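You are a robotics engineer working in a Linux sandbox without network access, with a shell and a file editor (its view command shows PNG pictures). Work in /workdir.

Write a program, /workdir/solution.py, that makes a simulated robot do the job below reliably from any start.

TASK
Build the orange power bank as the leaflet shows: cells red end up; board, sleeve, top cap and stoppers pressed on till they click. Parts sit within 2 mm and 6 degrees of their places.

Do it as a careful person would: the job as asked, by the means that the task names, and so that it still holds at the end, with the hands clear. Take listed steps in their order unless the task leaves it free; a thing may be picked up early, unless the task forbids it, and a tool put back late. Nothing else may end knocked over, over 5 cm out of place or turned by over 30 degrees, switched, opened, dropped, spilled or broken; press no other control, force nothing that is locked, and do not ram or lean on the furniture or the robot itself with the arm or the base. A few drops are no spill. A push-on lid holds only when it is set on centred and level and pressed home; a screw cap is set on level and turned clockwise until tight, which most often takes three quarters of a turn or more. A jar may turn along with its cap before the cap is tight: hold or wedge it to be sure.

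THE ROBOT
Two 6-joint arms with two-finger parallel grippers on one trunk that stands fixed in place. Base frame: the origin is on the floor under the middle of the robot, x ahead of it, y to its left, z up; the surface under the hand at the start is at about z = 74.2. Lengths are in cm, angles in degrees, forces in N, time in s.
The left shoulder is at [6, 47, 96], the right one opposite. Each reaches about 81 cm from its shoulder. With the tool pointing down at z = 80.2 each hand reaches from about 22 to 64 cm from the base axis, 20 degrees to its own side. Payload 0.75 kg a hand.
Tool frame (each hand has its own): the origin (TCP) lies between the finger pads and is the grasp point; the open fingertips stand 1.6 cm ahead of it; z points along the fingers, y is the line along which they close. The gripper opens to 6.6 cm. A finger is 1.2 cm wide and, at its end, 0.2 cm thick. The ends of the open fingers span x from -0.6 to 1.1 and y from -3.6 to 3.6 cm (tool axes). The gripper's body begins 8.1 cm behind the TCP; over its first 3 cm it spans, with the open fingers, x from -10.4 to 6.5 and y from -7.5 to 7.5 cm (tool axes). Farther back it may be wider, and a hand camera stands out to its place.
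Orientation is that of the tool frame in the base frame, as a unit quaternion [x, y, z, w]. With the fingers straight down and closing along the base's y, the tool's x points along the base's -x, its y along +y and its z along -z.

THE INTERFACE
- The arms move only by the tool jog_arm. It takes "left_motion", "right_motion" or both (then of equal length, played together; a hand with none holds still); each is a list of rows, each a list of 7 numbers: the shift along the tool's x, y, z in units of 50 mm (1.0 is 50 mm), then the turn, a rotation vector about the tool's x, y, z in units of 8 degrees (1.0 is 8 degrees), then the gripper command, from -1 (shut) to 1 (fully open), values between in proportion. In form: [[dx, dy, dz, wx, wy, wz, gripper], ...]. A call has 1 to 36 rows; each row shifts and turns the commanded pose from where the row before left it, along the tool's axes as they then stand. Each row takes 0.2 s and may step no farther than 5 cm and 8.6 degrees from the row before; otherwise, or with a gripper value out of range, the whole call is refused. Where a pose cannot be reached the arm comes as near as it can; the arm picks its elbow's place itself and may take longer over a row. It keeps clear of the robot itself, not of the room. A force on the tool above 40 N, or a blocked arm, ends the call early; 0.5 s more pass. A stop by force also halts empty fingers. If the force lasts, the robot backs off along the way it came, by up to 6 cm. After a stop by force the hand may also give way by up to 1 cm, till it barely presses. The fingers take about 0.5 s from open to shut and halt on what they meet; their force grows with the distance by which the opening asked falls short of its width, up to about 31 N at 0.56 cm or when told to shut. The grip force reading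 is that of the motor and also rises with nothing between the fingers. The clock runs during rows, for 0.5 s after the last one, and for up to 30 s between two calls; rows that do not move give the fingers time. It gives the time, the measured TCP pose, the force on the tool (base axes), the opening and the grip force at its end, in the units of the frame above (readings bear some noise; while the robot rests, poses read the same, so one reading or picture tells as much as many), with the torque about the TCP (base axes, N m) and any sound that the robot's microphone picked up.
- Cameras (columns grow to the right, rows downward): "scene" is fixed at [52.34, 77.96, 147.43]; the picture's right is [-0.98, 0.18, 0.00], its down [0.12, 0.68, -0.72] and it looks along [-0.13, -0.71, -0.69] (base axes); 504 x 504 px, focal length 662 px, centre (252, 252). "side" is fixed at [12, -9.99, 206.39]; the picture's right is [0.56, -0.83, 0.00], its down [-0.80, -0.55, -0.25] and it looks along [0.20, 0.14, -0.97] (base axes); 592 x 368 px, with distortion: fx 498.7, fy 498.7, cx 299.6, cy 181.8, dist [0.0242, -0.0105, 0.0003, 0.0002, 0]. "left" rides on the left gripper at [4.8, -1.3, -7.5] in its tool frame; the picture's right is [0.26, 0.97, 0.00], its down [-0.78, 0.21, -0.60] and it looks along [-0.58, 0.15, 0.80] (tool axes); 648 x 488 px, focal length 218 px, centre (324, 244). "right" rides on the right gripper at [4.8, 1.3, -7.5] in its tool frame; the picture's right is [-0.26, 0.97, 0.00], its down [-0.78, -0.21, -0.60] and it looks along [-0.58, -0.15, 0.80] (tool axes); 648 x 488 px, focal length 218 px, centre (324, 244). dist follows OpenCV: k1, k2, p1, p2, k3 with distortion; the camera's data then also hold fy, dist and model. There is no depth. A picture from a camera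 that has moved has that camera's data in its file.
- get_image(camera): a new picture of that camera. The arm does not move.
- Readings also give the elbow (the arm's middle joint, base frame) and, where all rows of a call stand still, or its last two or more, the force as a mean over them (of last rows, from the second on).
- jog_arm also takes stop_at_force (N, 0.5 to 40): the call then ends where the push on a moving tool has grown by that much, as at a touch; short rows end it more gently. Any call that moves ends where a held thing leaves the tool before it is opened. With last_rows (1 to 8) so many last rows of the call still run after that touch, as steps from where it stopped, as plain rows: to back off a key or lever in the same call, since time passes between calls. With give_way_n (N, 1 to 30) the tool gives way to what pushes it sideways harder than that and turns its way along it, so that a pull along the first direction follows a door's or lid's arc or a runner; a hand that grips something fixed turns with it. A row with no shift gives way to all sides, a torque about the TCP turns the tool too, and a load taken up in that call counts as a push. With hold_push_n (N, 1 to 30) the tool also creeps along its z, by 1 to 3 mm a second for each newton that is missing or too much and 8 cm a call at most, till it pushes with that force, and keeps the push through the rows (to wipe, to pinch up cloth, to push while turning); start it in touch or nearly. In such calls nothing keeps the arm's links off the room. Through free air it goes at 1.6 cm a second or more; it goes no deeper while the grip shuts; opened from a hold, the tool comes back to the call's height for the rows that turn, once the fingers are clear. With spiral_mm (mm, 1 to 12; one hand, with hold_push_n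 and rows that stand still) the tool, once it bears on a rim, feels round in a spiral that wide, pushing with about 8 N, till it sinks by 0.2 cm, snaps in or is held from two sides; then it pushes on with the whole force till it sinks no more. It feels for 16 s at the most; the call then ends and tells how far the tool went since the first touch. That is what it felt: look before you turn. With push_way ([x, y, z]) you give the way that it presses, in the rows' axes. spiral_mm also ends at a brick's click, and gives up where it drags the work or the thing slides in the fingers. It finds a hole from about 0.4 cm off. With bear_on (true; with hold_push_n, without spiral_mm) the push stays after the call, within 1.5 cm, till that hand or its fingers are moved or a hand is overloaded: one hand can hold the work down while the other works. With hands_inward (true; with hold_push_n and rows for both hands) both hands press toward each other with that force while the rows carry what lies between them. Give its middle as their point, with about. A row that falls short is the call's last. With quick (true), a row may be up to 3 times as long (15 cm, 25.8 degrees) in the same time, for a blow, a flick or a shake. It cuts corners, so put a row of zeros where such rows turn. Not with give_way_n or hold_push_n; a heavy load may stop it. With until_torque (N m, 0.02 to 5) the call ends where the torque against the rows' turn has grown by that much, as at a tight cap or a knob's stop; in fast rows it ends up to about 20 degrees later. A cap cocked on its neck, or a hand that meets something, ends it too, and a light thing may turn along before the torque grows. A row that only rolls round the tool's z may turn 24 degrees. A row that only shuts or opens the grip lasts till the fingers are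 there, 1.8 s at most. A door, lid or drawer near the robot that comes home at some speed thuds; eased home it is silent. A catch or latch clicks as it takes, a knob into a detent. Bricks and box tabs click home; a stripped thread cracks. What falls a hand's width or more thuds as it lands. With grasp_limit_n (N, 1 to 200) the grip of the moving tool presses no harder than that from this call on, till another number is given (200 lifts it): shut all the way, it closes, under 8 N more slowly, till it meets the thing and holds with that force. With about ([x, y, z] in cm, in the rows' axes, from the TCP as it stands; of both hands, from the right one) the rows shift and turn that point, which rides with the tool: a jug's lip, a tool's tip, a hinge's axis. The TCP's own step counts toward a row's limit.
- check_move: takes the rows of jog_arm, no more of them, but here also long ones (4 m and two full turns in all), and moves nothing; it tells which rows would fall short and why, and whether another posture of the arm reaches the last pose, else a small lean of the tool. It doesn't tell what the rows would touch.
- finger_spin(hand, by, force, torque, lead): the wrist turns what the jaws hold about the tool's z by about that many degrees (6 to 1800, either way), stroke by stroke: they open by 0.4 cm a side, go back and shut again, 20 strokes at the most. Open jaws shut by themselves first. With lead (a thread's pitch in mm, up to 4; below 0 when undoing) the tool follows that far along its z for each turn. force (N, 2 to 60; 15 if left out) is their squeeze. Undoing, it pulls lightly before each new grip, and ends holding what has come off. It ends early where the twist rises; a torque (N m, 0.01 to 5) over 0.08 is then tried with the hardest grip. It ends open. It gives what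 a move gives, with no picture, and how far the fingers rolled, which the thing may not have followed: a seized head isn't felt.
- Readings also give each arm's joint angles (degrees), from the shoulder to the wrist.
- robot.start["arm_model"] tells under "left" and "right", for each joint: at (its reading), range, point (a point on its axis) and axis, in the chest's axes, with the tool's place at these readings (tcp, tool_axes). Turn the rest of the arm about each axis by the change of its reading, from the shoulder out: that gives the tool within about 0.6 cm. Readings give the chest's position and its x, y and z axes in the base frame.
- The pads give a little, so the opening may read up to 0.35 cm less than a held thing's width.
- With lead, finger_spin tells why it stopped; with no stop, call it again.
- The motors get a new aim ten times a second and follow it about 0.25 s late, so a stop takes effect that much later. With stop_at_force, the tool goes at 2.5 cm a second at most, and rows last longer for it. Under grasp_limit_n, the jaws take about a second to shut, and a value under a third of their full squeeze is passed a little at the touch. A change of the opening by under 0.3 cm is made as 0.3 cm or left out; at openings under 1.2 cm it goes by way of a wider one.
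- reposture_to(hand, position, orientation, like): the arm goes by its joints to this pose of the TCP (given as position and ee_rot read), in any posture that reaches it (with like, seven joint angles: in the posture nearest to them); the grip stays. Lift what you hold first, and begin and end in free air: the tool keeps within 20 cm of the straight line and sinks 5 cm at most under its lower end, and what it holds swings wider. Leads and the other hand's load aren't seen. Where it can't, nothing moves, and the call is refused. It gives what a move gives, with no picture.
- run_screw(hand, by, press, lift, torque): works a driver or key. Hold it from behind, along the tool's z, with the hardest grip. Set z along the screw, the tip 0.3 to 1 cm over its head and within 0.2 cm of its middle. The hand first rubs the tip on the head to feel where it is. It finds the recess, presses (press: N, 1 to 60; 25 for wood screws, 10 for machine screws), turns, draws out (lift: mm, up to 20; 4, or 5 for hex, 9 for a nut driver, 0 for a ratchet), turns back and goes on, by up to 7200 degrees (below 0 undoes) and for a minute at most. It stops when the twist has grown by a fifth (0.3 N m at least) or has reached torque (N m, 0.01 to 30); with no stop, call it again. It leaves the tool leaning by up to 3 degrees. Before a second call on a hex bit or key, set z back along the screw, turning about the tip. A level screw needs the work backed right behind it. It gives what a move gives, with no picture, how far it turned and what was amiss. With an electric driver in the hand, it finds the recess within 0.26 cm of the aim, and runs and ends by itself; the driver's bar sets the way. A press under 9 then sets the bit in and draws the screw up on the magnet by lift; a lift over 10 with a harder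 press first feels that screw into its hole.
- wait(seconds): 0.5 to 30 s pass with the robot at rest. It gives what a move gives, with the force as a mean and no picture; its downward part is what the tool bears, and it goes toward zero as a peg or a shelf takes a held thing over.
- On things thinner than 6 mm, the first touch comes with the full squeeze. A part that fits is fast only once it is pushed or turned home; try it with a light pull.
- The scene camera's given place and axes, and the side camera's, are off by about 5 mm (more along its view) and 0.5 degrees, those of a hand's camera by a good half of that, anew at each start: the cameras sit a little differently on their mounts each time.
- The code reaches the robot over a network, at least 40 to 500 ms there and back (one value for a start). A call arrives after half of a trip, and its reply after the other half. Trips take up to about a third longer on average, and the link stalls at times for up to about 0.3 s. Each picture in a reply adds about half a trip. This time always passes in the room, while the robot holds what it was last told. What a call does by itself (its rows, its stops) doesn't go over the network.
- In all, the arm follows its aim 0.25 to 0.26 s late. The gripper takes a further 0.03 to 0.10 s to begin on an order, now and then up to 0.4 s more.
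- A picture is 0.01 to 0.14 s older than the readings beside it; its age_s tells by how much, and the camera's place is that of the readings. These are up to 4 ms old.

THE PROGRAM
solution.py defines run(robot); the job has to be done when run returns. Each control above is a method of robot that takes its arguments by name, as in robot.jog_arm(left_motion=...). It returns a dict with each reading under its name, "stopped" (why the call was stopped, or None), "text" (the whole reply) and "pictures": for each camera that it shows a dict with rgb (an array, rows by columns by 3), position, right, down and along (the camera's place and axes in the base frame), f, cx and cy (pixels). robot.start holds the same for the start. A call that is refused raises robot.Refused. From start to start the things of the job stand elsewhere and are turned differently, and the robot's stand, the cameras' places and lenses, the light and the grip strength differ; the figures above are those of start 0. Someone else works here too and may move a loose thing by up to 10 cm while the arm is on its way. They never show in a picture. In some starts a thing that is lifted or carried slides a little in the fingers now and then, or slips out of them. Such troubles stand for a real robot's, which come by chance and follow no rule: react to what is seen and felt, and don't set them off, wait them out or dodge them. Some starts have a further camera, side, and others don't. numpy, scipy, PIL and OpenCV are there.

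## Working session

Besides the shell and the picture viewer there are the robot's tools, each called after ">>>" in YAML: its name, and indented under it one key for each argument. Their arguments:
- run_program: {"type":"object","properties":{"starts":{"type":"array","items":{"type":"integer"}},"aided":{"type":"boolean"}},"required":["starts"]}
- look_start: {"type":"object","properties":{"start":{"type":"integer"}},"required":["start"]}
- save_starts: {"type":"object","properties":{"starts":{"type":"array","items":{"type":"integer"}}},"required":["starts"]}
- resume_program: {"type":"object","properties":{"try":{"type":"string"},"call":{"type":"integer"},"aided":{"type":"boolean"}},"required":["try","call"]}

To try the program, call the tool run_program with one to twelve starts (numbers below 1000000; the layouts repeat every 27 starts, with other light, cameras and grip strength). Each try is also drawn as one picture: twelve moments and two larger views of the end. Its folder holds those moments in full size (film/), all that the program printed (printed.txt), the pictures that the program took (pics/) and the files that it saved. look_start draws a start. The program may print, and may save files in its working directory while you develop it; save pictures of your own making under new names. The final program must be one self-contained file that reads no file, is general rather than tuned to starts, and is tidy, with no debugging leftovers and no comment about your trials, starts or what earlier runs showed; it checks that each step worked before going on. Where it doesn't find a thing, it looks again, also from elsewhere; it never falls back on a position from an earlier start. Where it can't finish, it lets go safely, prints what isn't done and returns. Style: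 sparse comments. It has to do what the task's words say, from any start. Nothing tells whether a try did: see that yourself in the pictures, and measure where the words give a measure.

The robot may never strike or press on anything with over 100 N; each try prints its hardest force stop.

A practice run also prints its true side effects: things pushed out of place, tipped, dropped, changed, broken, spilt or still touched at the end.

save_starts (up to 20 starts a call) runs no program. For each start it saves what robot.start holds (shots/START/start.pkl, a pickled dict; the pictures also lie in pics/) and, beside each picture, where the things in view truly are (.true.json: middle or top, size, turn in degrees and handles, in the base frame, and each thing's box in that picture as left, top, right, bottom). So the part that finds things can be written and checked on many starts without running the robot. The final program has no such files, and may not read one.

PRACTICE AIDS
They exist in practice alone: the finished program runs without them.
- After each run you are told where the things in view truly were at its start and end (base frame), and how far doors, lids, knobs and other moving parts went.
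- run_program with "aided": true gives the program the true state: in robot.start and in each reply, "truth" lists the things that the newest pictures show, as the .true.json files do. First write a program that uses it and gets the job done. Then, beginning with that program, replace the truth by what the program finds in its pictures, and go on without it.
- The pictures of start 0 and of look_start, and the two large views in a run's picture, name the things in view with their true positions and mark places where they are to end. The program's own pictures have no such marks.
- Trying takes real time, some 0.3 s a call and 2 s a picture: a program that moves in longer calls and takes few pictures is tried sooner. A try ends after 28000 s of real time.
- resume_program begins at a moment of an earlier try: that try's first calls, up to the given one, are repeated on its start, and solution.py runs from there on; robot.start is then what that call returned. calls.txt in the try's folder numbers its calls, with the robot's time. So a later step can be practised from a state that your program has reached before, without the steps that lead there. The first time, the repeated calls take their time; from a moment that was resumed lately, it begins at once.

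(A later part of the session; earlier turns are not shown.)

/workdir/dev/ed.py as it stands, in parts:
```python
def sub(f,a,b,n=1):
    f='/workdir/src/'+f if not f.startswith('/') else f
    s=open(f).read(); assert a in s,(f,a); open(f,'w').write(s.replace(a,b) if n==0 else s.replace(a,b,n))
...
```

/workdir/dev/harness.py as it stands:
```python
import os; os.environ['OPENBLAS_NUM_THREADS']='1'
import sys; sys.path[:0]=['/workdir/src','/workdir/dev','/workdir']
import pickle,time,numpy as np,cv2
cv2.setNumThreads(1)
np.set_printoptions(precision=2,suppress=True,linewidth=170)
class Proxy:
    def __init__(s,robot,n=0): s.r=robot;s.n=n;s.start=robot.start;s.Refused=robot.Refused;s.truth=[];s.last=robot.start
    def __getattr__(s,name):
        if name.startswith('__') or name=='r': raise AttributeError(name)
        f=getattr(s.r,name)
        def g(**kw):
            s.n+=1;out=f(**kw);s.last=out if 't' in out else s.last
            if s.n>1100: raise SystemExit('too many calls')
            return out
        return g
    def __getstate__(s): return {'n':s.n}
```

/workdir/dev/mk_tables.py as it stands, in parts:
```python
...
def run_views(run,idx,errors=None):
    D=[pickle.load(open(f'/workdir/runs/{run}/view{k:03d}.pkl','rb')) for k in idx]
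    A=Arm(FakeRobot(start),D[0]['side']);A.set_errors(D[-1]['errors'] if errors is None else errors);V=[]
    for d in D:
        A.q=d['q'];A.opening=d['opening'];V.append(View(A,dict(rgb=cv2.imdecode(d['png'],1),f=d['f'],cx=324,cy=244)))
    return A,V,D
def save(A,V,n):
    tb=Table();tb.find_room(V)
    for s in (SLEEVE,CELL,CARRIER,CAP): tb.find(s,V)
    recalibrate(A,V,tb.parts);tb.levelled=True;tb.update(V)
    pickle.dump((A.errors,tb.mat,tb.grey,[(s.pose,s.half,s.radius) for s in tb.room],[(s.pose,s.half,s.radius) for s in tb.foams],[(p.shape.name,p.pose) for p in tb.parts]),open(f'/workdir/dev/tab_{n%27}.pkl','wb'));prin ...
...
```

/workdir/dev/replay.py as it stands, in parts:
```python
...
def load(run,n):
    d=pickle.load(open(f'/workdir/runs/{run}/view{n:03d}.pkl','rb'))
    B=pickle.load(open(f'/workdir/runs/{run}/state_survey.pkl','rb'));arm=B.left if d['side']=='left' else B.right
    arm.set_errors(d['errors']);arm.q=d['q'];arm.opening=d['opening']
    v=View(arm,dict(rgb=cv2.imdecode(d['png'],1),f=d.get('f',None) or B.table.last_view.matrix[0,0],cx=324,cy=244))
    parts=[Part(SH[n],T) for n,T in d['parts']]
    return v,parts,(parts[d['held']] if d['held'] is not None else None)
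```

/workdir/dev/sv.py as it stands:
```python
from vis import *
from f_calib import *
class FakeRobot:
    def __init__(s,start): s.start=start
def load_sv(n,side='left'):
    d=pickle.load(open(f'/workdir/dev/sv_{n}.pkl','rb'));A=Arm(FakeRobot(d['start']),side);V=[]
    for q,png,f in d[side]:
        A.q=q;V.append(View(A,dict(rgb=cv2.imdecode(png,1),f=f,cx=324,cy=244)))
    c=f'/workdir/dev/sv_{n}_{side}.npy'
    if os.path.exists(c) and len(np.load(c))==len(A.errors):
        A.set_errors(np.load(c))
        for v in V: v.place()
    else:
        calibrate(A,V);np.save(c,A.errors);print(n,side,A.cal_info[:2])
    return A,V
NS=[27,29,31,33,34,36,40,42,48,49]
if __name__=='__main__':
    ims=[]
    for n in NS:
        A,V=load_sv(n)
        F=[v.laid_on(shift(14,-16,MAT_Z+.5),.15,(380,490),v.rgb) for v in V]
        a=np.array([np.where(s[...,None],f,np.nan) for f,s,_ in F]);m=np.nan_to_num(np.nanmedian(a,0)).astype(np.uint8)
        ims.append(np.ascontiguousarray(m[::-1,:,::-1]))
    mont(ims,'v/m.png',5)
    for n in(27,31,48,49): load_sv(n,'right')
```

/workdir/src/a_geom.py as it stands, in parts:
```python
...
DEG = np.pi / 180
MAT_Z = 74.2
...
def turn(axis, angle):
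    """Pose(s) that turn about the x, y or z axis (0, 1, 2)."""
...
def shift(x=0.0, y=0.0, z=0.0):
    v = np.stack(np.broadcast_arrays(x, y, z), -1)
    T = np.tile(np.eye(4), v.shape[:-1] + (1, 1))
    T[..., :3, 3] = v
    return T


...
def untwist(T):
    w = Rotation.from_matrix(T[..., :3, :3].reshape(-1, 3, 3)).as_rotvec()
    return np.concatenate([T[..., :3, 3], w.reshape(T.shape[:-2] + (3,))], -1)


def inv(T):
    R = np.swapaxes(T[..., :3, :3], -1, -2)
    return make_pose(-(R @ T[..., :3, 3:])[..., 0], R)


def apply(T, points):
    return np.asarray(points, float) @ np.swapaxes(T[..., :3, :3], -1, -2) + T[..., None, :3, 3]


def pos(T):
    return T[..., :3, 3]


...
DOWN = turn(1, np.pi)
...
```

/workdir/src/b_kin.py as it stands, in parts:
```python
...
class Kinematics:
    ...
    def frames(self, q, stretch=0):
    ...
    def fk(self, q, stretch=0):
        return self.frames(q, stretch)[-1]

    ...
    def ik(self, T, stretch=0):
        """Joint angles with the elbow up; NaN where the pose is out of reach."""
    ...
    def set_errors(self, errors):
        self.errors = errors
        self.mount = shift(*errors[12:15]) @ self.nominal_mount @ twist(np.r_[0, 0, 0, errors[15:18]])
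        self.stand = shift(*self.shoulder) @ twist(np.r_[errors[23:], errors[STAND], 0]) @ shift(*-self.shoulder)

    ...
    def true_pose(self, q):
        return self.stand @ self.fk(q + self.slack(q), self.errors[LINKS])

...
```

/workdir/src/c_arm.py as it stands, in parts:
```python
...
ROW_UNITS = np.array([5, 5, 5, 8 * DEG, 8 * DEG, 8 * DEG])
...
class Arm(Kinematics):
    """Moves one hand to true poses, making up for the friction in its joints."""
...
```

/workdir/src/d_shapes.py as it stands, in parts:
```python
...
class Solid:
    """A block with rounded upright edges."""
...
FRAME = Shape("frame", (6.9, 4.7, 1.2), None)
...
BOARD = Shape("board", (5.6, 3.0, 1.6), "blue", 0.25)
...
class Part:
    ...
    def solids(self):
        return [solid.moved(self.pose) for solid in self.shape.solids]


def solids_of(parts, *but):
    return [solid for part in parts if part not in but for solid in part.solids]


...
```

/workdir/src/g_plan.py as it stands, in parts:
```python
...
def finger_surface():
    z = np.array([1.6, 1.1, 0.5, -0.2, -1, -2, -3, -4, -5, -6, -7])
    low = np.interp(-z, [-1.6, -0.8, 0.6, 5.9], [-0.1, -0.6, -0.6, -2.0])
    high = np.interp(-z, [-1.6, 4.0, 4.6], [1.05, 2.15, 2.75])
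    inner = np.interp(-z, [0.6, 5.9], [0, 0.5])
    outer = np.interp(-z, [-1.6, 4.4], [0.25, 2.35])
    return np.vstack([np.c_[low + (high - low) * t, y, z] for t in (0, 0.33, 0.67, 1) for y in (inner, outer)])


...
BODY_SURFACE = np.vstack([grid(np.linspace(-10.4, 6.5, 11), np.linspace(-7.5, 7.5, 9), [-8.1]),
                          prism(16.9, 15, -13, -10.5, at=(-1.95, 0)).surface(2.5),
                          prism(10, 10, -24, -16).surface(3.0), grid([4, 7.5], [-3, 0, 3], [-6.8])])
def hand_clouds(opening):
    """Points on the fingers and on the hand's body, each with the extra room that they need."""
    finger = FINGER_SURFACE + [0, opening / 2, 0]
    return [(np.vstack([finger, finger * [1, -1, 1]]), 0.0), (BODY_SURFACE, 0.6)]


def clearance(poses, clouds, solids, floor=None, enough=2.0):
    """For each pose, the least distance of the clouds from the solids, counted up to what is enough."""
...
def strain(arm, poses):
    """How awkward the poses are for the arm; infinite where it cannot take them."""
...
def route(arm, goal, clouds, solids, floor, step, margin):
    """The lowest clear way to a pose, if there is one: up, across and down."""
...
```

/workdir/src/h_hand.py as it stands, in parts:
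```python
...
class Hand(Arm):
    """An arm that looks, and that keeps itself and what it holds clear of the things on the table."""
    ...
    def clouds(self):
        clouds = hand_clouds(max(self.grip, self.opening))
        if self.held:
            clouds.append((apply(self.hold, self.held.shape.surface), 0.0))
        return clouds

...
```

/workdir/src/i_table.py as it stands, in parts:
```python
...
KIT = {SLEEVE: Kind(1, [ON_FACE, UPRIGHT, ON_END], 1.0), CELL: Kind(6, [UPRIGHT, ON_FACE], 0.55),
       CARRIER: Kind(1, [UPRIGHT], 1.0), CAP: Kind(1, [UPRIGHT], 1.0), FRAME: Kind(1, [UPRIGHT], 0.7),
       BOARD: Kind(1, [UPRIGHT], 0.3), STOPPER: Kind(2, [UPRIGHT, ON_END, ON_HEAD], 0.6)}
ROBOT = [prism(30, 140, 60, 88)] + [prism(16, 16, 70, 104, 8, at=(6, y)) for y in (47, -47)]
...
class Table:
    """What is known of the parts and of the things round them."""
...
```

View /workdir/v/a.png

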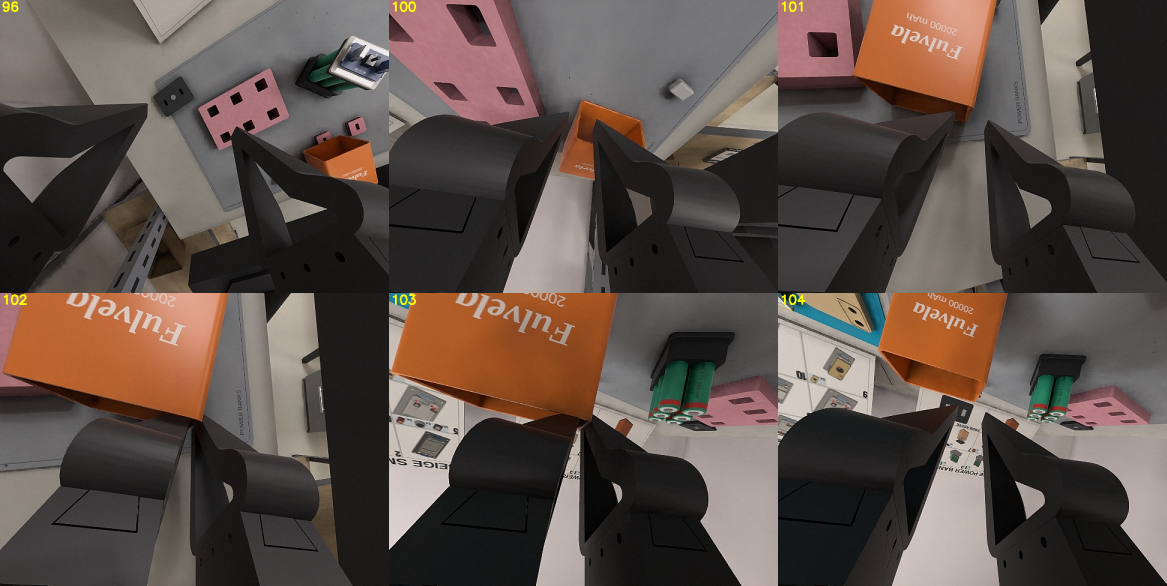

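```bash
cd /workdir && cat > dev/q5.py <<'EOF'
from mk_tables import *
run='028_start122'
SH={s.name:s for s in KIT}
def state(run,k):
    A,V,D=run_views(run,[k]);d=D[0]
    e,mat,grey,room,foams,_=pickle.load(open(f'/workdir/runs/{run}/table.pkl','rb'))
    tb=Table();tb.mat=mat;tb.grey=grey;tb.room=[Solid(*s) for s in room];tb.foams=[Solid(*s) for s in foams];tb.levelled=True
    tb.parts=[Part(SH[n],p) for n,p in d['parts']]
    H=Hand(FakeRobot(start),d['side'],tb);H.set_errors(d['errors']);H.q=d['q'];H.opening=d['opening'];H.grip=d['opening']
    if d['held'] is not None: H.held=tb.parts[d['held']];H.hold=inv(H.pose)@H.held.pose
    H.view=V[0]
    return H,tb
if __name__=='__main__':
  for a,b in ((96,97),(98,99),(100,101),(102,103)):
    H,tb=state(run,a);H2,_=state(run,b)
    ways=[(MAT_Z,1.9)] if H.held else [(MAT_Z+6.5,1.2)]
    for floor,room in ways+[(MAT_Z,1.2)]:
        path=route(H,H2.pose,H.clouds(),tb.solids(H.held),floor,2.2 if H.held else 4,room)
        if path is not None: break
    P=H.true_pose(path);st=solids_of([p for p in tb.parts if p.shape in (FRAME,BOARD)])
    print(a,b,floor,room,len(path))
    cl=[clearance(P,[c],st,enough=9.) for c in H.clouds()]
    for i in range(len(P)):
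        if min(c[i] for c in cl)<5: print('  ',i,pos(P[i]),P[i][:3,2],[round(c[i],1) for c in cl],path[i]/DEG)
EOF
python dev/q5.py; grep -n "" runs/028_start122/calls.txt | sed -n 372,388p | cut -c1-200
```

```text
96 97 80.7 1.2 51
   49 [30.72 26.76 82.8 ] [-0.42 -0.09 -0.9 ] [np.float64(5.6), np.float64(4.9)] [  29.03   21.38  113.05   18.6    63.07 -148.45]
   50 [30.72 26.76 81.46] [-0.42 -0.09 -0.9 ] [np.float64(4.8), np.float64(3.8)] [  29.02   23.21  113.4    18.9    61.   -149.2 ]
98 99 74.2 1.9 51
   0 [28.64 26.67 80.51] [-0.43 -0.09 -0.9 ] [np.float64(7.9), np.float64(2.6), np.float64(7.1)] [  30.51   22.66  117.44   20.51   57.93 -150.37]
   1 [28.64 26.67 81.91] [-0.43 -0.09 -0.9 ] [np.float64(8.4), np.float64(3.5), np.float64(6.9)] [  30.52   20.61  117.16   20.1    60.13 -149.48]
   2 [28.64 26.67 83.66] [-0.43 -0.09 -0.9 ] [np.float64(9.0), np.float64(4.9), np.float64(6.9)] [  30.53   18.15  116.63   19.65   62.95 -148.39]
   16 [29.2  29.81 85.86] [-0.32  0.08 -0.95] [np.float64(9.0), np.float64(7.4), np.float64(4.4)] [ 32.57  12.09 118.2    6.69  64.67 -69.94]
   17 [29.29 30.09 85.77] [-0.3   0.1  -0.95] [np.float64(9.0), np.float64(6.6), np.float64(4.2)] [ 32.76  11.94 118.51   5.52  64.27 -62.6 ]
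   18 [29.38 30.36 85.69] [-0.29  0.11 -0.95] [np.float64(9.0), np.float64(6.2), np.float64(4.4)] [ 32.96  11.79 118.82   4.34  63.88 -55.27]
   19 [29.48 30.64 85.61] [-0.28  0.13 -0.95] [np.float64(9.0), np.float64(6.2), np.float64(4.8)] [ 33.15  11.65 119.13   3.17  63.48 -47.93]
   50 [33.02 35.27 78.47] [ 0.11  0.38 -0.92] [np.float64(9.0), np.float64(4.2), np.float64(9.0)] [ 37.8   19.49 128.8  -30.81  41.88 139.48]
100 101 80.7 1.2 26
   0 [32.84 33.72 80.86] [ 0.1   0.37 -0.92] [np.float64(9.0), np.float64(4.9)] [ 39.71  16.37 126.35 -26.47  47.25 136.68]
102 103 74.2 1.9 43
   19 [42.2  33.23 88.57] [-0.02  0.33 -0.94] [np.float64(9.0), np.float64(9.0), np.float64(3.7)] [ 29.07  19.87  99.68 -16.46  68.68  65.16]
   20 [42.95 31.21 89.65] [ 0.06  0.36 -0.93] [np.float64(9.0), np.float64(9.0), np.float64(2.0)] [ 32.69  20.23  97.31 -19.96  69.29  67.8 ]
   21 [43.56 29.04 90.84] [ 0.14  0.38 -0.91] [np.float64(9.0), np.float64(9.0), np.float64(0.5)] [ 36.31  20.59  94.94 -23.45  69.89  70.45]
   22 [43.99 26.74 92.12] [ 0.22  0.39 -0.89] [np.float64(8.9), np.float64(9.0), np.float64(0.4)] [ 39.93  20.96  92.57 -26.95  70.5   73.1 ]
   23 [44.23 24.33 93.51] [ 0.3   0.39 -0.87] [np.float64(8.9), np.float64(9.0), np.float64(1.7)] [ 43.55  21.32  90.2  -30.44  71.11  75.75]
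   24 [44.25 21.82 94.99] [ 0.38  0.38 -0.84] [np.float64(9.0), np.float64(9.0), np.float64(3.4)] [ 47.17  21.68  87.83 -33.94  71.72  78.4 ]
372:372 767.4 s jog_arm
373:373 767.7 s get_image
374:374 776.5 s jog_arm
375:375 779.0 s jog_arm
376:376 779.3 s get_image
377:377 781.1 s jog_arm
378:378 782.3 s jog_arm
379:379 783.6 s jog_arm
380:380 784.8 s jog_arm
381:381 786.0 s jog_arm
382:382 787.4 s jog_arm
383:383 789.3 s jog_arm
384:384 791.1 s jog_arm
385:385 791.4 s get_image
386:386 798.3 s jog_arm
387:387 798.6 s get_image
388:388 800.8 s jog_arm
```

```bash
cd /workdir && cat > dev/q6.py <<'EOF'
from q5 import *
import g_plan
H,tb=state(run,102);H2,_=state(run,103)
oc=g_plan.clearance
def cl(poses,clouds,solids,floor=None,enough=2.0):
    r=oc(poses,clouds,solids,floor,enough)
    if floor is not None: print(len(poses),pos(poses[0]),pos(poses[-1]),round(r.min(),2),r.argmin())
    return r
g_plan.clearance=cl
path=route(H,H2.pose,H.clouds(),tb.solids(H.held),MAT_Z,2.2,1.9)
P=H.true_pose(path);print(oc(P,H.clouds(),tb.solids(H.held),MAT_Z)); print(pos(P)[::3])
EOF
python dev/q6.py
```

```text
41 [29.19 46.26 78.42] [40.03  7.9  85.56] -6.72 22
41 [29.2  46.26 78.44] [40.03  7.9  87.56] -5.8 21
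41 [29.19 46.27 80.41] [40.03  7.9  85.56] -5.59 23
41 [29.21 46.26 78.45] [40.03  7.9  89.56] -4.92 21
41 [29.2  46.27 80.42] [40.03  7.9  87.56] -4.66 22
41 [29.19 46.29 82.39] [40.03  7.9  85.56] -4.47 23
41 [29.21 46.27 80.43] [40.03  7.9  89.56] -3.75 21
41 [29.2  46.29 82.4 ] [40.03  7.9  87.56] -3.5 23
42 [29.23 46.26 78.47] [40.03  7.9  92.56] -3.68 20
41 [29.19 46.31 85.37] [40.03  7.9  85.56] -2.83 24
41 [29.21 46.28 82.42] [40.03  7.9  89.56] -2.58 22
42 [29.22 46.27 80.45] [40.03  7.9  92.56] -2.46 20
41 [29.2  46.3  85.38] [40.03  7.9  87.56] -1.82 23
43 [29.24 46.27 78.48] [40.03  7.9  95.56] -2.52 19
42 [29.2  46.32 88.35] [40.03  7.9  85.56] -1.27 26
42 [29.22 46.29 82.44] [40.03  7.9  92.56] -1.25 21
41 [29.21 46.3  85.39] [40.03  7.9  89.56] -0.84 23
43 [29.24 46.28 80.47] [40.03  7.9  95.56] -1.26 19
41 [29.21 46.32 88.36] [40.03  7.9  87.56] -0.78 32
45 [29.27 46.27 78.5 ] [40.03  7.9  99.56] -1.12 18
42 [29.24 46.29 82.45] [40.03  7.9  95.56] -0.8 29
41 [29.22 46.3  85.41] [40.03  7.9  92.56] -0.59 32
41 [29.21 46.31 88.37] [40.03  7.9  89.56] -0.77 30
42 [29.22 46.34 92.32] [40.03  7.9  85.56] -0.83 29
44 [29.26 46.28 80.49] [40.03  7.9  99.56] -0.3 30
42 [29.22 46.33 92.33] [40.03  7.9  87.56] -0.82 29
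42 [29.23 46.3  85.43] [40.03  7.9  95.56] -0.4 30
41 [29.22 46.31 88.39] [40.03  7.9  92.56] -0.66 30
44 [29.26 46.29 82.48] [40.03  7.9  99.56] -0.36 29
42 [29.22 46.33 92.34] [40.03  7.9  89.56] -0.76 31
47 [29.3  46.28 78.52] [ 40.03   7.9  104.56] -0.29 32
44 [29.24 46.35 97.29] [40.03  7.9  85.56] -0.75 32
42 [29.23 46.31 88.41] [40.03  7.9  95.56] -0.32 30
47 [29.29 46.29 80.51] [ 40.03   7.9  104.56] 1.16 30
43 [29.25 46.3  85.46] [40.03  7.9  99.56] 1.65 28
41 [29.23 46.32 92.36] [40.03  7.9  92.56] -0.34 29
43 [29.25 46.34 97.29] [40.03  7.9  87.56] -0.67 30
46 [29.29 46.3  82.5 ] [ 40.03   7.9  104.56] 2.0 0
[2. 2. 2. 2. 2. 2. 2. 2. 2. 2. 2. 2. 2. 2. 2. 2. 2. 2. 2. 2. 2. 2. 2. 2. 2. 2. 2. 2. 2. 2. 2. 2. 2. 2. 2. 2. 2. 2. 2. 2. 2. 2. 2.]
[[ 29.18  46.37  78.7 ]
 [ 29.18  46.37  82.5 ]
 [ 29.93  45.91  82.53]
 [ 32.11  44.7   82.86]
 [ 34.98  42.77  83.71]
 [ 38.24  39.66  85.25]
 [ 41.32  35.09  87.59]
 [ 43.56  29.04  90.84]
 [ 44.25  21.82  94.99]
 [ 42.85  14.01 100.01]
 [ 40.03   7.9  104.56]
 [ 40.03   7.9  102.66]
 [ 40.03   7.9   96.96]
 [ 40.03   7.9   91.26]
 [ 40.03   7.9   85.56]]
```

```bash
cd /workdir && cat dev/ed.py && python - <<'EOF'
import sys; sys.path.insert(0,'dev')
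from ed import *
sub('a_geom','return np.asarray(points, float) @ np.swapaxes','return np.atleast_2d(points) @ np.swapaxes')
EOF
grep -n "apply(" src/*.py | grep "\[:, 0\]" | cut -c1-170; for f in runs/0[12]*/log.txt; do grep -B40 "left the tool" $f | grep -E "^==|left the tool" | grep -B1 "left the tool" | sed "s|^|$(dirname $f | cut -c6-) |" | cut -c1-130; done
```

```text
def sub(f,a,b,n=1):
    f='/workdir/src/'+f if not f.startswith('/') else f
    s=open(f).read(); assert a in s,(f,a); open(f,'w').write(s.replace(a,b) if n==0 else s.replace(a,b,n))
def between(f,a,b,new):
    f='/workdir/src/'+f;s=open(f).read();i=s.index(a);j=s.index(b,i) if b else len(s);open(f,'w').write(s[:i]+new+s[j:])
src/g_plan.py:37:        centres, radius = apply(poses, middle)[:, 0], norm(cloud - middle).max()
src/g_plan.py:130:    eyes = unit(apply(top.pose, [4.8, 0, -7.4])[:, 0] - 6.5 * UP)
src/g_plan.py:175:    tips = shift(*apply(grasps.pose, TIP)[:, 0].T)
027_start14 == cell 1 0.8 [35.09 28.11 74.19] lean 0 1.8 0.0
027_start14    TEXT stopped in row 5 (left hand): the held thing left the tool; the commanded pose is now the measured one
027_start2 == cell 6 4.5 [43.51  7.17 74.2 ] lean 6 1.8 0.0
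027_start2    TEXT stopped in row 6 (left hand): the held thing left the tool; the commanded pose is now the measured one
027_start2 --
027_start2 == contact frame 2.8 [33.28 27.04 74.2 ] lean 6 4.7 0.0
027_start2    TEXT stopped in row 14 (left hand): the held thing left the tool; the commanded pose is now the measured one
028_start122 == restage sleeve left 38.9 [39.77  3.26 76.85] -> [27.65 10.1  76.8 ] [0. 1. 0.] lean 32 skew 0
028_start122    TEXT heard: thud | stopped in row 25 (left hand): the held thing left the tool; the commanded pose is now the meas
028_start123 == restage sleeve right 79.1 [50.65  1.82 76.81] -> [49.48  7.33 76.8 ] [0. 1. 0.] lean 32 skew 30
028_start123    TEXT stopped in row 2 (right hand): the held thing left the tool; the commanded pose is now the measured one
028_start129 == cell 6 6.6 [46.94 -5.64 74.2 ] lean 24 1.8 0.0
028_start129    TEXT stopped in row 4 (left hand): the held thing left the tool; the commanded pose is now the measured one
028_start129 --
028_start129 == top cap 6.0 [26.96 22.54 74.21] lean 0 5.2 0.0
028_start129    TEXT stopped in row 9 (left hand): the held thing left the tool; the commanded pose is now the measured oneTraceback (most recent call last):
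  File "<stdin>", line 3, in <module>
  File "/workdir/dev/ed.py", line 3, in sub
    s=open(f).read(); assert a in s,(f,a); open(f,'w').write(s.replace(a,b) if n==0 else s.replace(a,b,n))
      ~~~~^^^
FileNotFoundError: [Errno 2] No such file or directory: '/workdir/src/a_geom'
```

```bash
cd /workdir && python - <<'EOF'
import sys; sys.path.insert(0,'dev')
from ed import *
sub('a_geom.py','return np.asarray(points, float) @ np.swapaxes','return np.atleast_2d(points) @ np.swapaxes')
sub('g_plan.py','low = np.interp(-z, [-1.6, -0.8, 0.6, 5.9], [-0.1, -0.6, -0.6, -2.0])','low = np.interp(-z, [-1.6, -0.8, 1.9, 5.9], [-0.1, -0.6, -1.6, -3.2])')
from PIL import Image
a=Image.open('runs/028_start122/film/09_594s.png');b=Image.open('start0/pics/000_side.png');print(a.size,b.size)
W=Image.new('RGB',(a.width+b.width,max(a.height,b.height)));W.paste(a,(0,0));W.paste(b,(a.width,0));W.save('v/a.png')
EOF
```

```text
(640, 400) (592, 368)
```

View /workdir/v/a.png

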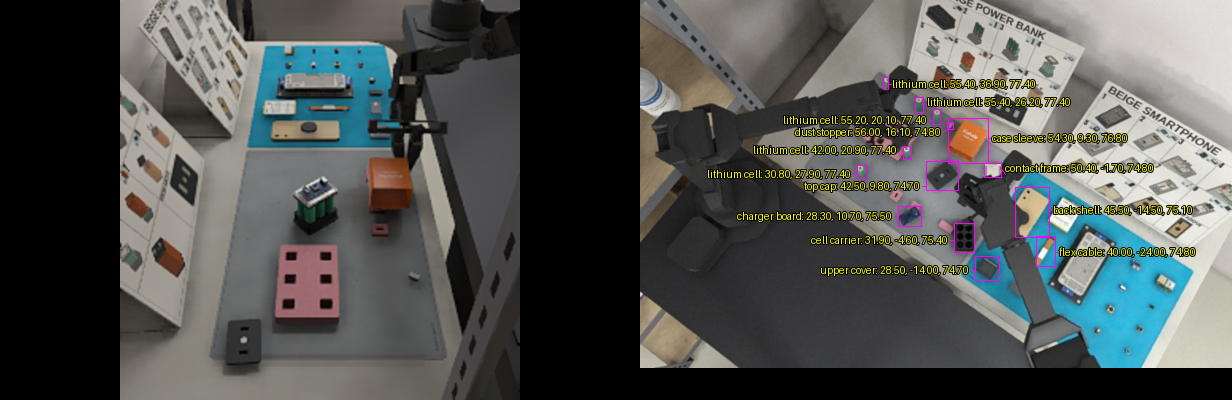

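```bash
cd /workdir && cat > solution.py <<'EOF'
import sys; sys.path.insert(0,'/workdir/dev')
from harness import *
from j_task import *
import re
def run(robot):
    out=[]
    A=Arm(robot,'left');T0=A.fk(A.q)
    for y,z,lean,az,yaw in itertools.product((-3,10,25,40),(76,86),(0,30,55),(0,50),(0,90,180)):
        if lean==0 and az: continue
        R=turn(2,az*DEG)@turn(1,-lean*DEG)@turn(2,yaw*DEG)@DOWN
        P=[shift(x,y,z)@R for x in range(44,12,-2)]
        ok=np.isfinite(strain(A,np.array(P)))
        if not ok.any(): continue
        P=[p for p,o in zip(P,ok) if o]
        rows=[[*map(float,untwist(inv(a)@b)/ROW_UNITS),1] for a,b in zip([T0]+P[:-1],P)]
        try: t=robot.check_move(left_motion=rows)['text']
        except robot.Refused as e: t='REF '+str(e)
        out.append(((y,z,lean,az,yaw),P,t))
    pickle.dump(out,open('probe.pkl','wb'))
EOF
```

```text
(no output)
```

>>> run_program:
  starts: [0]
  aided: true

```text
start 0: the program ran to its end; ended at 37 s after 104 calls; force stops 0; side effects: none; picture: runs/029_start0/film.png
truly, at the start (base frame, cm): cell carrier middle [31.9, -4.6, 75.4], turned 33.0 degrees; lithium cell middle [55.4, 36.9, 77.4], turned 174.0 degrees; lithium cell middle [55.4, 26.2, 77.4], turned 161.0 degrees; lithium cell middle [55.2, 20.1, 77.4], turned 93.0 degrees; lithium cell middle [46.3, 39.5, 77.4], turned 140.0 degrees; lithium cell middle [30.8, 27.9, 77.4], turned 52.0 degrees; lithium cell middle [42.0, 20.9, 77.4], turned -39.0 degrees; contact frame middle [50.4, -1.7, 74.8], turned -148.0 degrees; charger board middle [28.3, 10.7, 75.5], turned -25.0 degrees; case sleeve middle [54.3, 9.3, 76.8], turned 95.0 degrees; top cap middle [42.5, 9.8, 74.7], turned 162.0 degrees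; dust stopper middle [41.7, -3.8, 74.8], turned 25.0 degrees; dust stopper middle [56.0, 16.1, 74.8], turned -92.0 degrees; upper cover middle [28.5, -14.0, 74.7], turned -90.0 degrees; back shell middle [45.5, -14.5, 75.1], turned -90.0 degrees; flex cable middle [40.0, -24.0, 74.8], turned -90.0 degrees
truly, at the end (base frame, cm): cell carrier middle [31.9, -4.6, 75.4], turned 33.0 degrees; lithium cell middle [55.4, 36.9, 77.4], turned 174.0 degrees; lithium cell middle [55.4, 26.2, 77.4], turned 161.0 degrees; lithium cell middle [55.2, 20.1, 77.4], turned 93.0 degrees; lithium cell middle [46.3, 39.5, 77.4], turned 140.0 degrees; lithium cell middle [30.8, 27.9, 77.4], turned 52.0 degrees; lithium cell middle [42.0, 20.9, 77.4], turned -39.0 degrees; contact frame middle [50.4, -1.7, 74.8], turned -148.0 degrees; charger board middle [28.3, 10.7, 75.5], turned -25.0 degrees; case sleeve middle [54.3, 9.3, 76.8], turned 95.0 degrees; top cap middle [42.5, 9.8, 74.7], turned 162.0 degrees; dust stopper middle [41.7, -3.8, 74.8], turned 25.0 degrees; dust stopper middle [56.0, 16.1, 74.8], turned -92.0 degrees; upper cover middle [28.5, -14.0, 74.7], turned -90.0 degrees; back shell middle [45.5, -14.5, 75.1], turned -90.0 degrees; flex cable middle [40.0, -24.0, 74.8], turned -90.0 degrees
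```

```bash
cd /workdir && cat > dev/q7.py <<'EOF'
from mk_tables import *
import re
A=Arm(FakeRobot(start),'left')
out=pickle.load(open('runs/029_start0/probe.pkl','rb'))
print(out[8][2][:500])
for key,P,t in out:
    m=re.findall(r"row (\d+): the arm would meet the robot's body",t)
    if m:
        k=int(m[0])-1;T=P[k];F=A.frames(A.ik(T))
        print(key,'x=%.0f'%pos(T)[0],'wrist',pos(F[4]).round(0),'elbow',pos(F[2]).round(0),'body min x %.1f'%apply(T,BODY_SURFACE)[:,0].min(), 'room %.1f'%clearance(T[None],hand_clouds(6.6),ROBOT,enough=20.)[0])
print(sum('body' in t for *_,t in out),len(out))
EOF
python dev/q7.py
```

```text
left hand would fall short: row 1, 2, 3 (row 1: the arm would meet the robot's body; short by 9.9 cm and 32.0 degrees; no clear posture reaches the last pose from here)
(-3, 76, 30, 0, 0) x=26 wrist [16. -3. 93.] elbow [ 11.  21. 111.] body min x 9.7 room -1.7
(-3, 76, 30, 50, 0) x=18 wrist [ 12. -11.  93.] elbow [  9.  17. 103.] body min x 3.7 room -5.1
(-3, 76, 30, 50, 180) x=18 wrist [ 12. -11.  93.] elbow [  9.  17. 103.] body min x 2.3 room -5.4
(-3, 76, 55, 0, 0) x=32 wrist [16. -3. 87.] elbow [ 11.  19. 107.] body min x 9.5 room -2.9
(10, 76, 0, 0, 0) x=20 wrist [20. 10. 96.] elbow [ 13.  28. 119.] body min x 12.5 room -3.1
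(10, 76, 0, 0, 90) x=22 wrist [22. 10. 96.] elbow [ 14.  28. 119.] body min x 14.5 room -1.1
(10, 76, 0, 0, 180) x=18 wrist [18. 10. 96.] elbow [ 12.  28. 119.] body min x 7.6 room -0.2
(10, 76, 30, 0, 0) x=26 wrist [16. 10. 93.] elbow [ 12.  26. 118.] body min x 9.7 room -1.7
(10, 76, 30, 0, 180) x=32 wrist [22. 10. 93.] elbow [ 15.  27. 117.] body min x 15.7 room 0.9
(10, 76, 30, 50, 0) x=26 wrist [20.  2. 93.] elbow [ 13.  23. 114.] body min x 11.7 room -3.1
(10, 76, 30, 50, 180) x=28 wrist [22.  2. 93.] elbow [ 14.  23. 113.] body min x 12.3 room -3.3
(10, 76, 55, 0, 0) x=32 wrist [16. 10. 87.] elbow [ 12.  23. 114.] body min x 9.5 room -2.9
(10, 76, 55, 0, 180) x=32 wrist [16. 10. 87.] elbow [ 12.  23. 114.] body min x 9.5 room -2.9
(10, 76, 55, 50, 0) x=28 wrist [17. -3. 87.] elbow [ 12.  19. 107.] body min x 9.7 room -3.8
(10, 76, 55, 50, 180) x=28 wrist [17. -3. 87.] elbow [ 12.  19. 107.] body min x 9.7 room -4.0
(10, 86, 55, 0, 180) x=30 wrist [14. 10. 97.] elbow [ 10.  29. 120.] body min x 7.5 room -2.2
(25, 76, 0, 0, 0) x=22 wrist [22. 25. 96.] elbow [ 14.  35. 123.] body min x 14.5 room -1.1
(25, 76, 0, 0, 90) x=22 wrist [22. 25. 96.] elbow [ 14.  35. 123.] body min x 14.5 room -1.1
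(25, 76, 0, 0, 180) x=18 wrist [18. 25. 96.] elbow [ 12.  35. 124.] body min x 7.6 room -0.2
(25, 76, 30, 0, 0) x=26 wrist [16. 25. 93.] elbow [ 13.  33. 122.] body min x 9.7 room -1.7
(25, 76, 30, 0, 180) x=32 wrist [22. 25. 93.] elbow [ 16.  33. 121.] body min x 15.7 room 0.9
(25, 76, 30, 50, 0) x=26 wrist [20. 17. 93.] elbow [ 14.  30. 120.] body min x 11.7 room -3.1
(25, 76, 30, 50, 180) x=28 wrist [22. 17. 93.] elbow [ 15.  30. 120.] body min x 12.3 room -3.3
(25, 76, 55, 0, 180) x=26 wrist [10. 25. 87.] elbow [ 10.  25. 117.] body min x 3.5 room -6.2
(25, 76, 55, 50, 0) x=28 wrist [17. 12. 87.] elbow [ 14.  24. 115.] body min x 9.7 room -3.8
(25, 76, 55, 50, 180) x=28 wrist [17. 12. 87.] elbow [ 14.  24. 115.] body min x 9.7 room -4.0
(25, 86, 55, 0, 180) x=32 wrist [16. 25. 97.] elbow [ 10.  37. 125.] body min x 9.5 room -0.2
(25, 86, 55, 50, 180) x=26 wrist [15. 12. 97.] elbow [ 11.  30. 121.] body min x 7.7 room -4.7
(40, 76, 0, 0, 90) x=24 wrist [24. 40. 96.] elbow [ 16.  43. 125.] body min x 16.5 room 0.9
(40, 76, 0, 0, 180) x=26 wrist [26. 40. 96.] elbow [ 17.  43. 124.] body min x 15.6 room -0.0
(40, 76, 30, 50, 0) x=26 wrist [20. 32. 93.] elbow [ 16.  36. 123.] body min x 11.7 room -3.1
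(40, 76, 30, 50, 180) x=28 wrist [22. 32. 93.] elbow [ 17.  37. 123.] body min x 12.3 room -3.3
(40, 76, 55, 50, 180) x=28 wrist [17. 27. 87.] elbow [ 17.  28. 117.] body min x 9.7 room -4.0
(40, 86, 0, 0, 90) x=20 wrist [ 20.  40. 106.] elbow [ -0.  50. 126.] body min x 12.5 room -2.1
(40, 86, 30, 50, 0) x=20 wrist [ 14.  32. 103.] elbow [  5.  49. 126.] body min x 5.7 room -0.4
(40, 86, 30, 50, 180) x=20 wrist [ 14.  32. 103.] elbow [  5.  49. 126.] body min x 4.3 room -0.4
(40, 86, 55, 50, 0) x=22 wrist [11. 27. 97.] elbow [  8.  38. 125.] body min x 3.7 room -1.0
(40, 86, 55, 50, 180) x=28 wrist [17. 27. 97.] elbow [ 11.  38. 125.] body min x 9.7 room -3.7
38 104
```

```bash
cd /workdir && cat runs/0[12]*/log.txt | grep -o "heard: [a-z, ]*" | sort | uniq -c; sed -n 290,345p runs/028_start129/log.txt | grep -v "there?" | sed -E 's/ bias.*//' | cut -c1-140; cat runs/02[5-8]*/log.txt | grep -E "pushed" | cut -c1-60 | head -30
```

```text
      1 heard: pop
     35 heard: snap
      1 heard: thud 
== top cap 6.0 [26.96 22.54 74.21] lean 0 5.2 0.0
  see cap #109 [ 0.02 -0.03  0.07] [ 0.  -0.1 -0.1] 0.82 100
  grip [-0.05  0.04 -0.01] [ 0.27 -0.25 -0.49] 5.08 32.3
 [ 0.2   0.77 -0.3  -0.32  0.56  0.46]]
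  held cap #110 [ 0.01 -0.01 -0.02] [0.1 0.7 0.4] 0.87 87
  held cap #111 [ 0.    0.01 -0.02] [-0.1  0.1  0.1] 0.77 87
  stack stack #111 [-0.02 -0.03  0.01] [ 0.   0.  -0.4] 0.91 93
   TEXT stopped in row 9 (left hand): the held thing left the tool; the commanded pose is now the measured one
!!  top cap the arm was stopped on its way
   at call 490
     hint stack [40.21 -5.09 78.11] [-0.02 -0.    1.  ] 0.14 636
     hint stack [41.47 14.44 77.79] [-0. -0.  1.] 0.39 1087
     hint stack [61.61  0.87 77.68] [-0.01  0.03  1.  ] 0.10 665
     hint stack [30.76  1.75 78.42] [-0.02 -0.01  1.  ] 0.12 668
     hint cap [44.1  19.05 74.46] [ 0.02 -0.01  1.  ] 0.25 206
     hint cap [18.12 15.46 75.21] [-0.01  0.02  1.  ] 0.43 73
     hint cap [ 22.79 -12.75  74.67] [-0.01 -0.03  1.  ] 0.24 66
     hint cap [ 65.73 -12.2   75.12] [-0.03  0.01  1.  ] 0.31 86
     hint cap [ 46.25 -16.75  74.6 ] [0. 0. 1.] 0.00 0
     hint stack [ 50.12 -18.16  77.66] [-0.02  0.    1.  ] 0.20 638
     hint stack [ 42.45 -11.    77.55] [-0.01  0.03  1.  ] 0.15 1332
     hint stack [ 49.22 -10.99  77.41] [ 0.02 -0.02  1.  ] 0.16 1442
     hint stack [41.45 14.52 77.61] [0.   0.01 1.  ] 0.27 1690
     hint cap [44.11 19.01 74.45] [-0.01 -0.02  1.  ] 0.30 364
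     hint cap [18.87  0.27 75.52] [ 0.   -0.06  1.  ] 0.16 472
     hint cap [ 46.09 -13.27  74.41] [-0.05  0.    1.  ] 0.71 73
== restage cap right 16.0 [ 46.09 -13.29  73.91] -> [39.5 -1.9 74.2] [0. 0. 1.] lean 3 skew 0
   right (array([0.29, 0.71]), 727) [ 1.49  0.25 -0.02 -0.51  0.45 -0.27  0.   -0.18 -0.58  0.57  0.66  0.   -1.   -0.94  2.09  0.02 -0.75 -
== restage cap right 15.8 [ 46.09 -13.29  73.91] -> [39.5 -1.9 74.2] [0. 0. 1.] lean 3 skew 0
  see cap #145 [-0.73  1.39 -0.  ] [-0.1 -0.  14.3] 0.19 100
!!  top cap the cap is not where it was
   at call 561
  pushed 0.15 [-0.5 -0.2  1.5] 0
  pushed 0.16 [-1.7  1.2  0.3] 0
  pushed 0.17 [-2.4  2.4  1.9] 1
  pushed 0.18 [ 0.2 -0.5  1.9] 0
  pushed 0.19 [ 0.8 -0.5  1.9] 1
  pushed 0.09 [0.8 1.2 4. ] 0
  pushed 0.13 [-1.1 -0.8  1.6] 0
  pushed 0.35 [ 3.9 -3.3  0.8] 0
  pushed 0.37 [0.1 1.5 3.3] 0
  pushed 0.38 [ 0.  -0.7  1.7] 0
  pushed 0.36 [-1.8  1.9 -0.8] 0
  pushed 0.37 [-6.8  4.2 -1.4] 0
  pushed 0.51 [-6.9  4.8 -0.6] 0
  pushed 0.55 [-6.   4.1 -2.2] 0
  pushed 0.37 [ 9.1 -6.   2. ] 0
  pushed 0.39 [10.4 -7.   1.2] 0
  pushed 0.36 [ 4.3 -2.4  3.3] 0
  pushed 0.55 [-3.3  2.1  0.5] 0
  pushed 0.37 [ 3.8 -2.7  0.8] 0
  pushed 0.08 [0.1 0.4 0.3] 0
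  pushed 0.11 [-0.4 -1.8  2.7] 0
  pushed 0.09 [-1.1  1.2 -0.8] 0
  pushed 0.16 [-4.6  3.2 -1.4] 0
  pushed 0.20 [ 1.5 -0.5  3. ] 0
  pushed 0.23 [-0.8  1.1  0.1] 1
  pushed 0.21 [ 0.1 -0.7  3. ] 1
  pushed 0.29 [-1.5 -0.1  6.1] 0
  pushed 0.21 [-2.8  1.1 -1.5] 1
  pushed 0.16 [-1.9  0.9  1.9] 0
  pushed 0.16 [ 3.  -1.4 -2.2] 0
```

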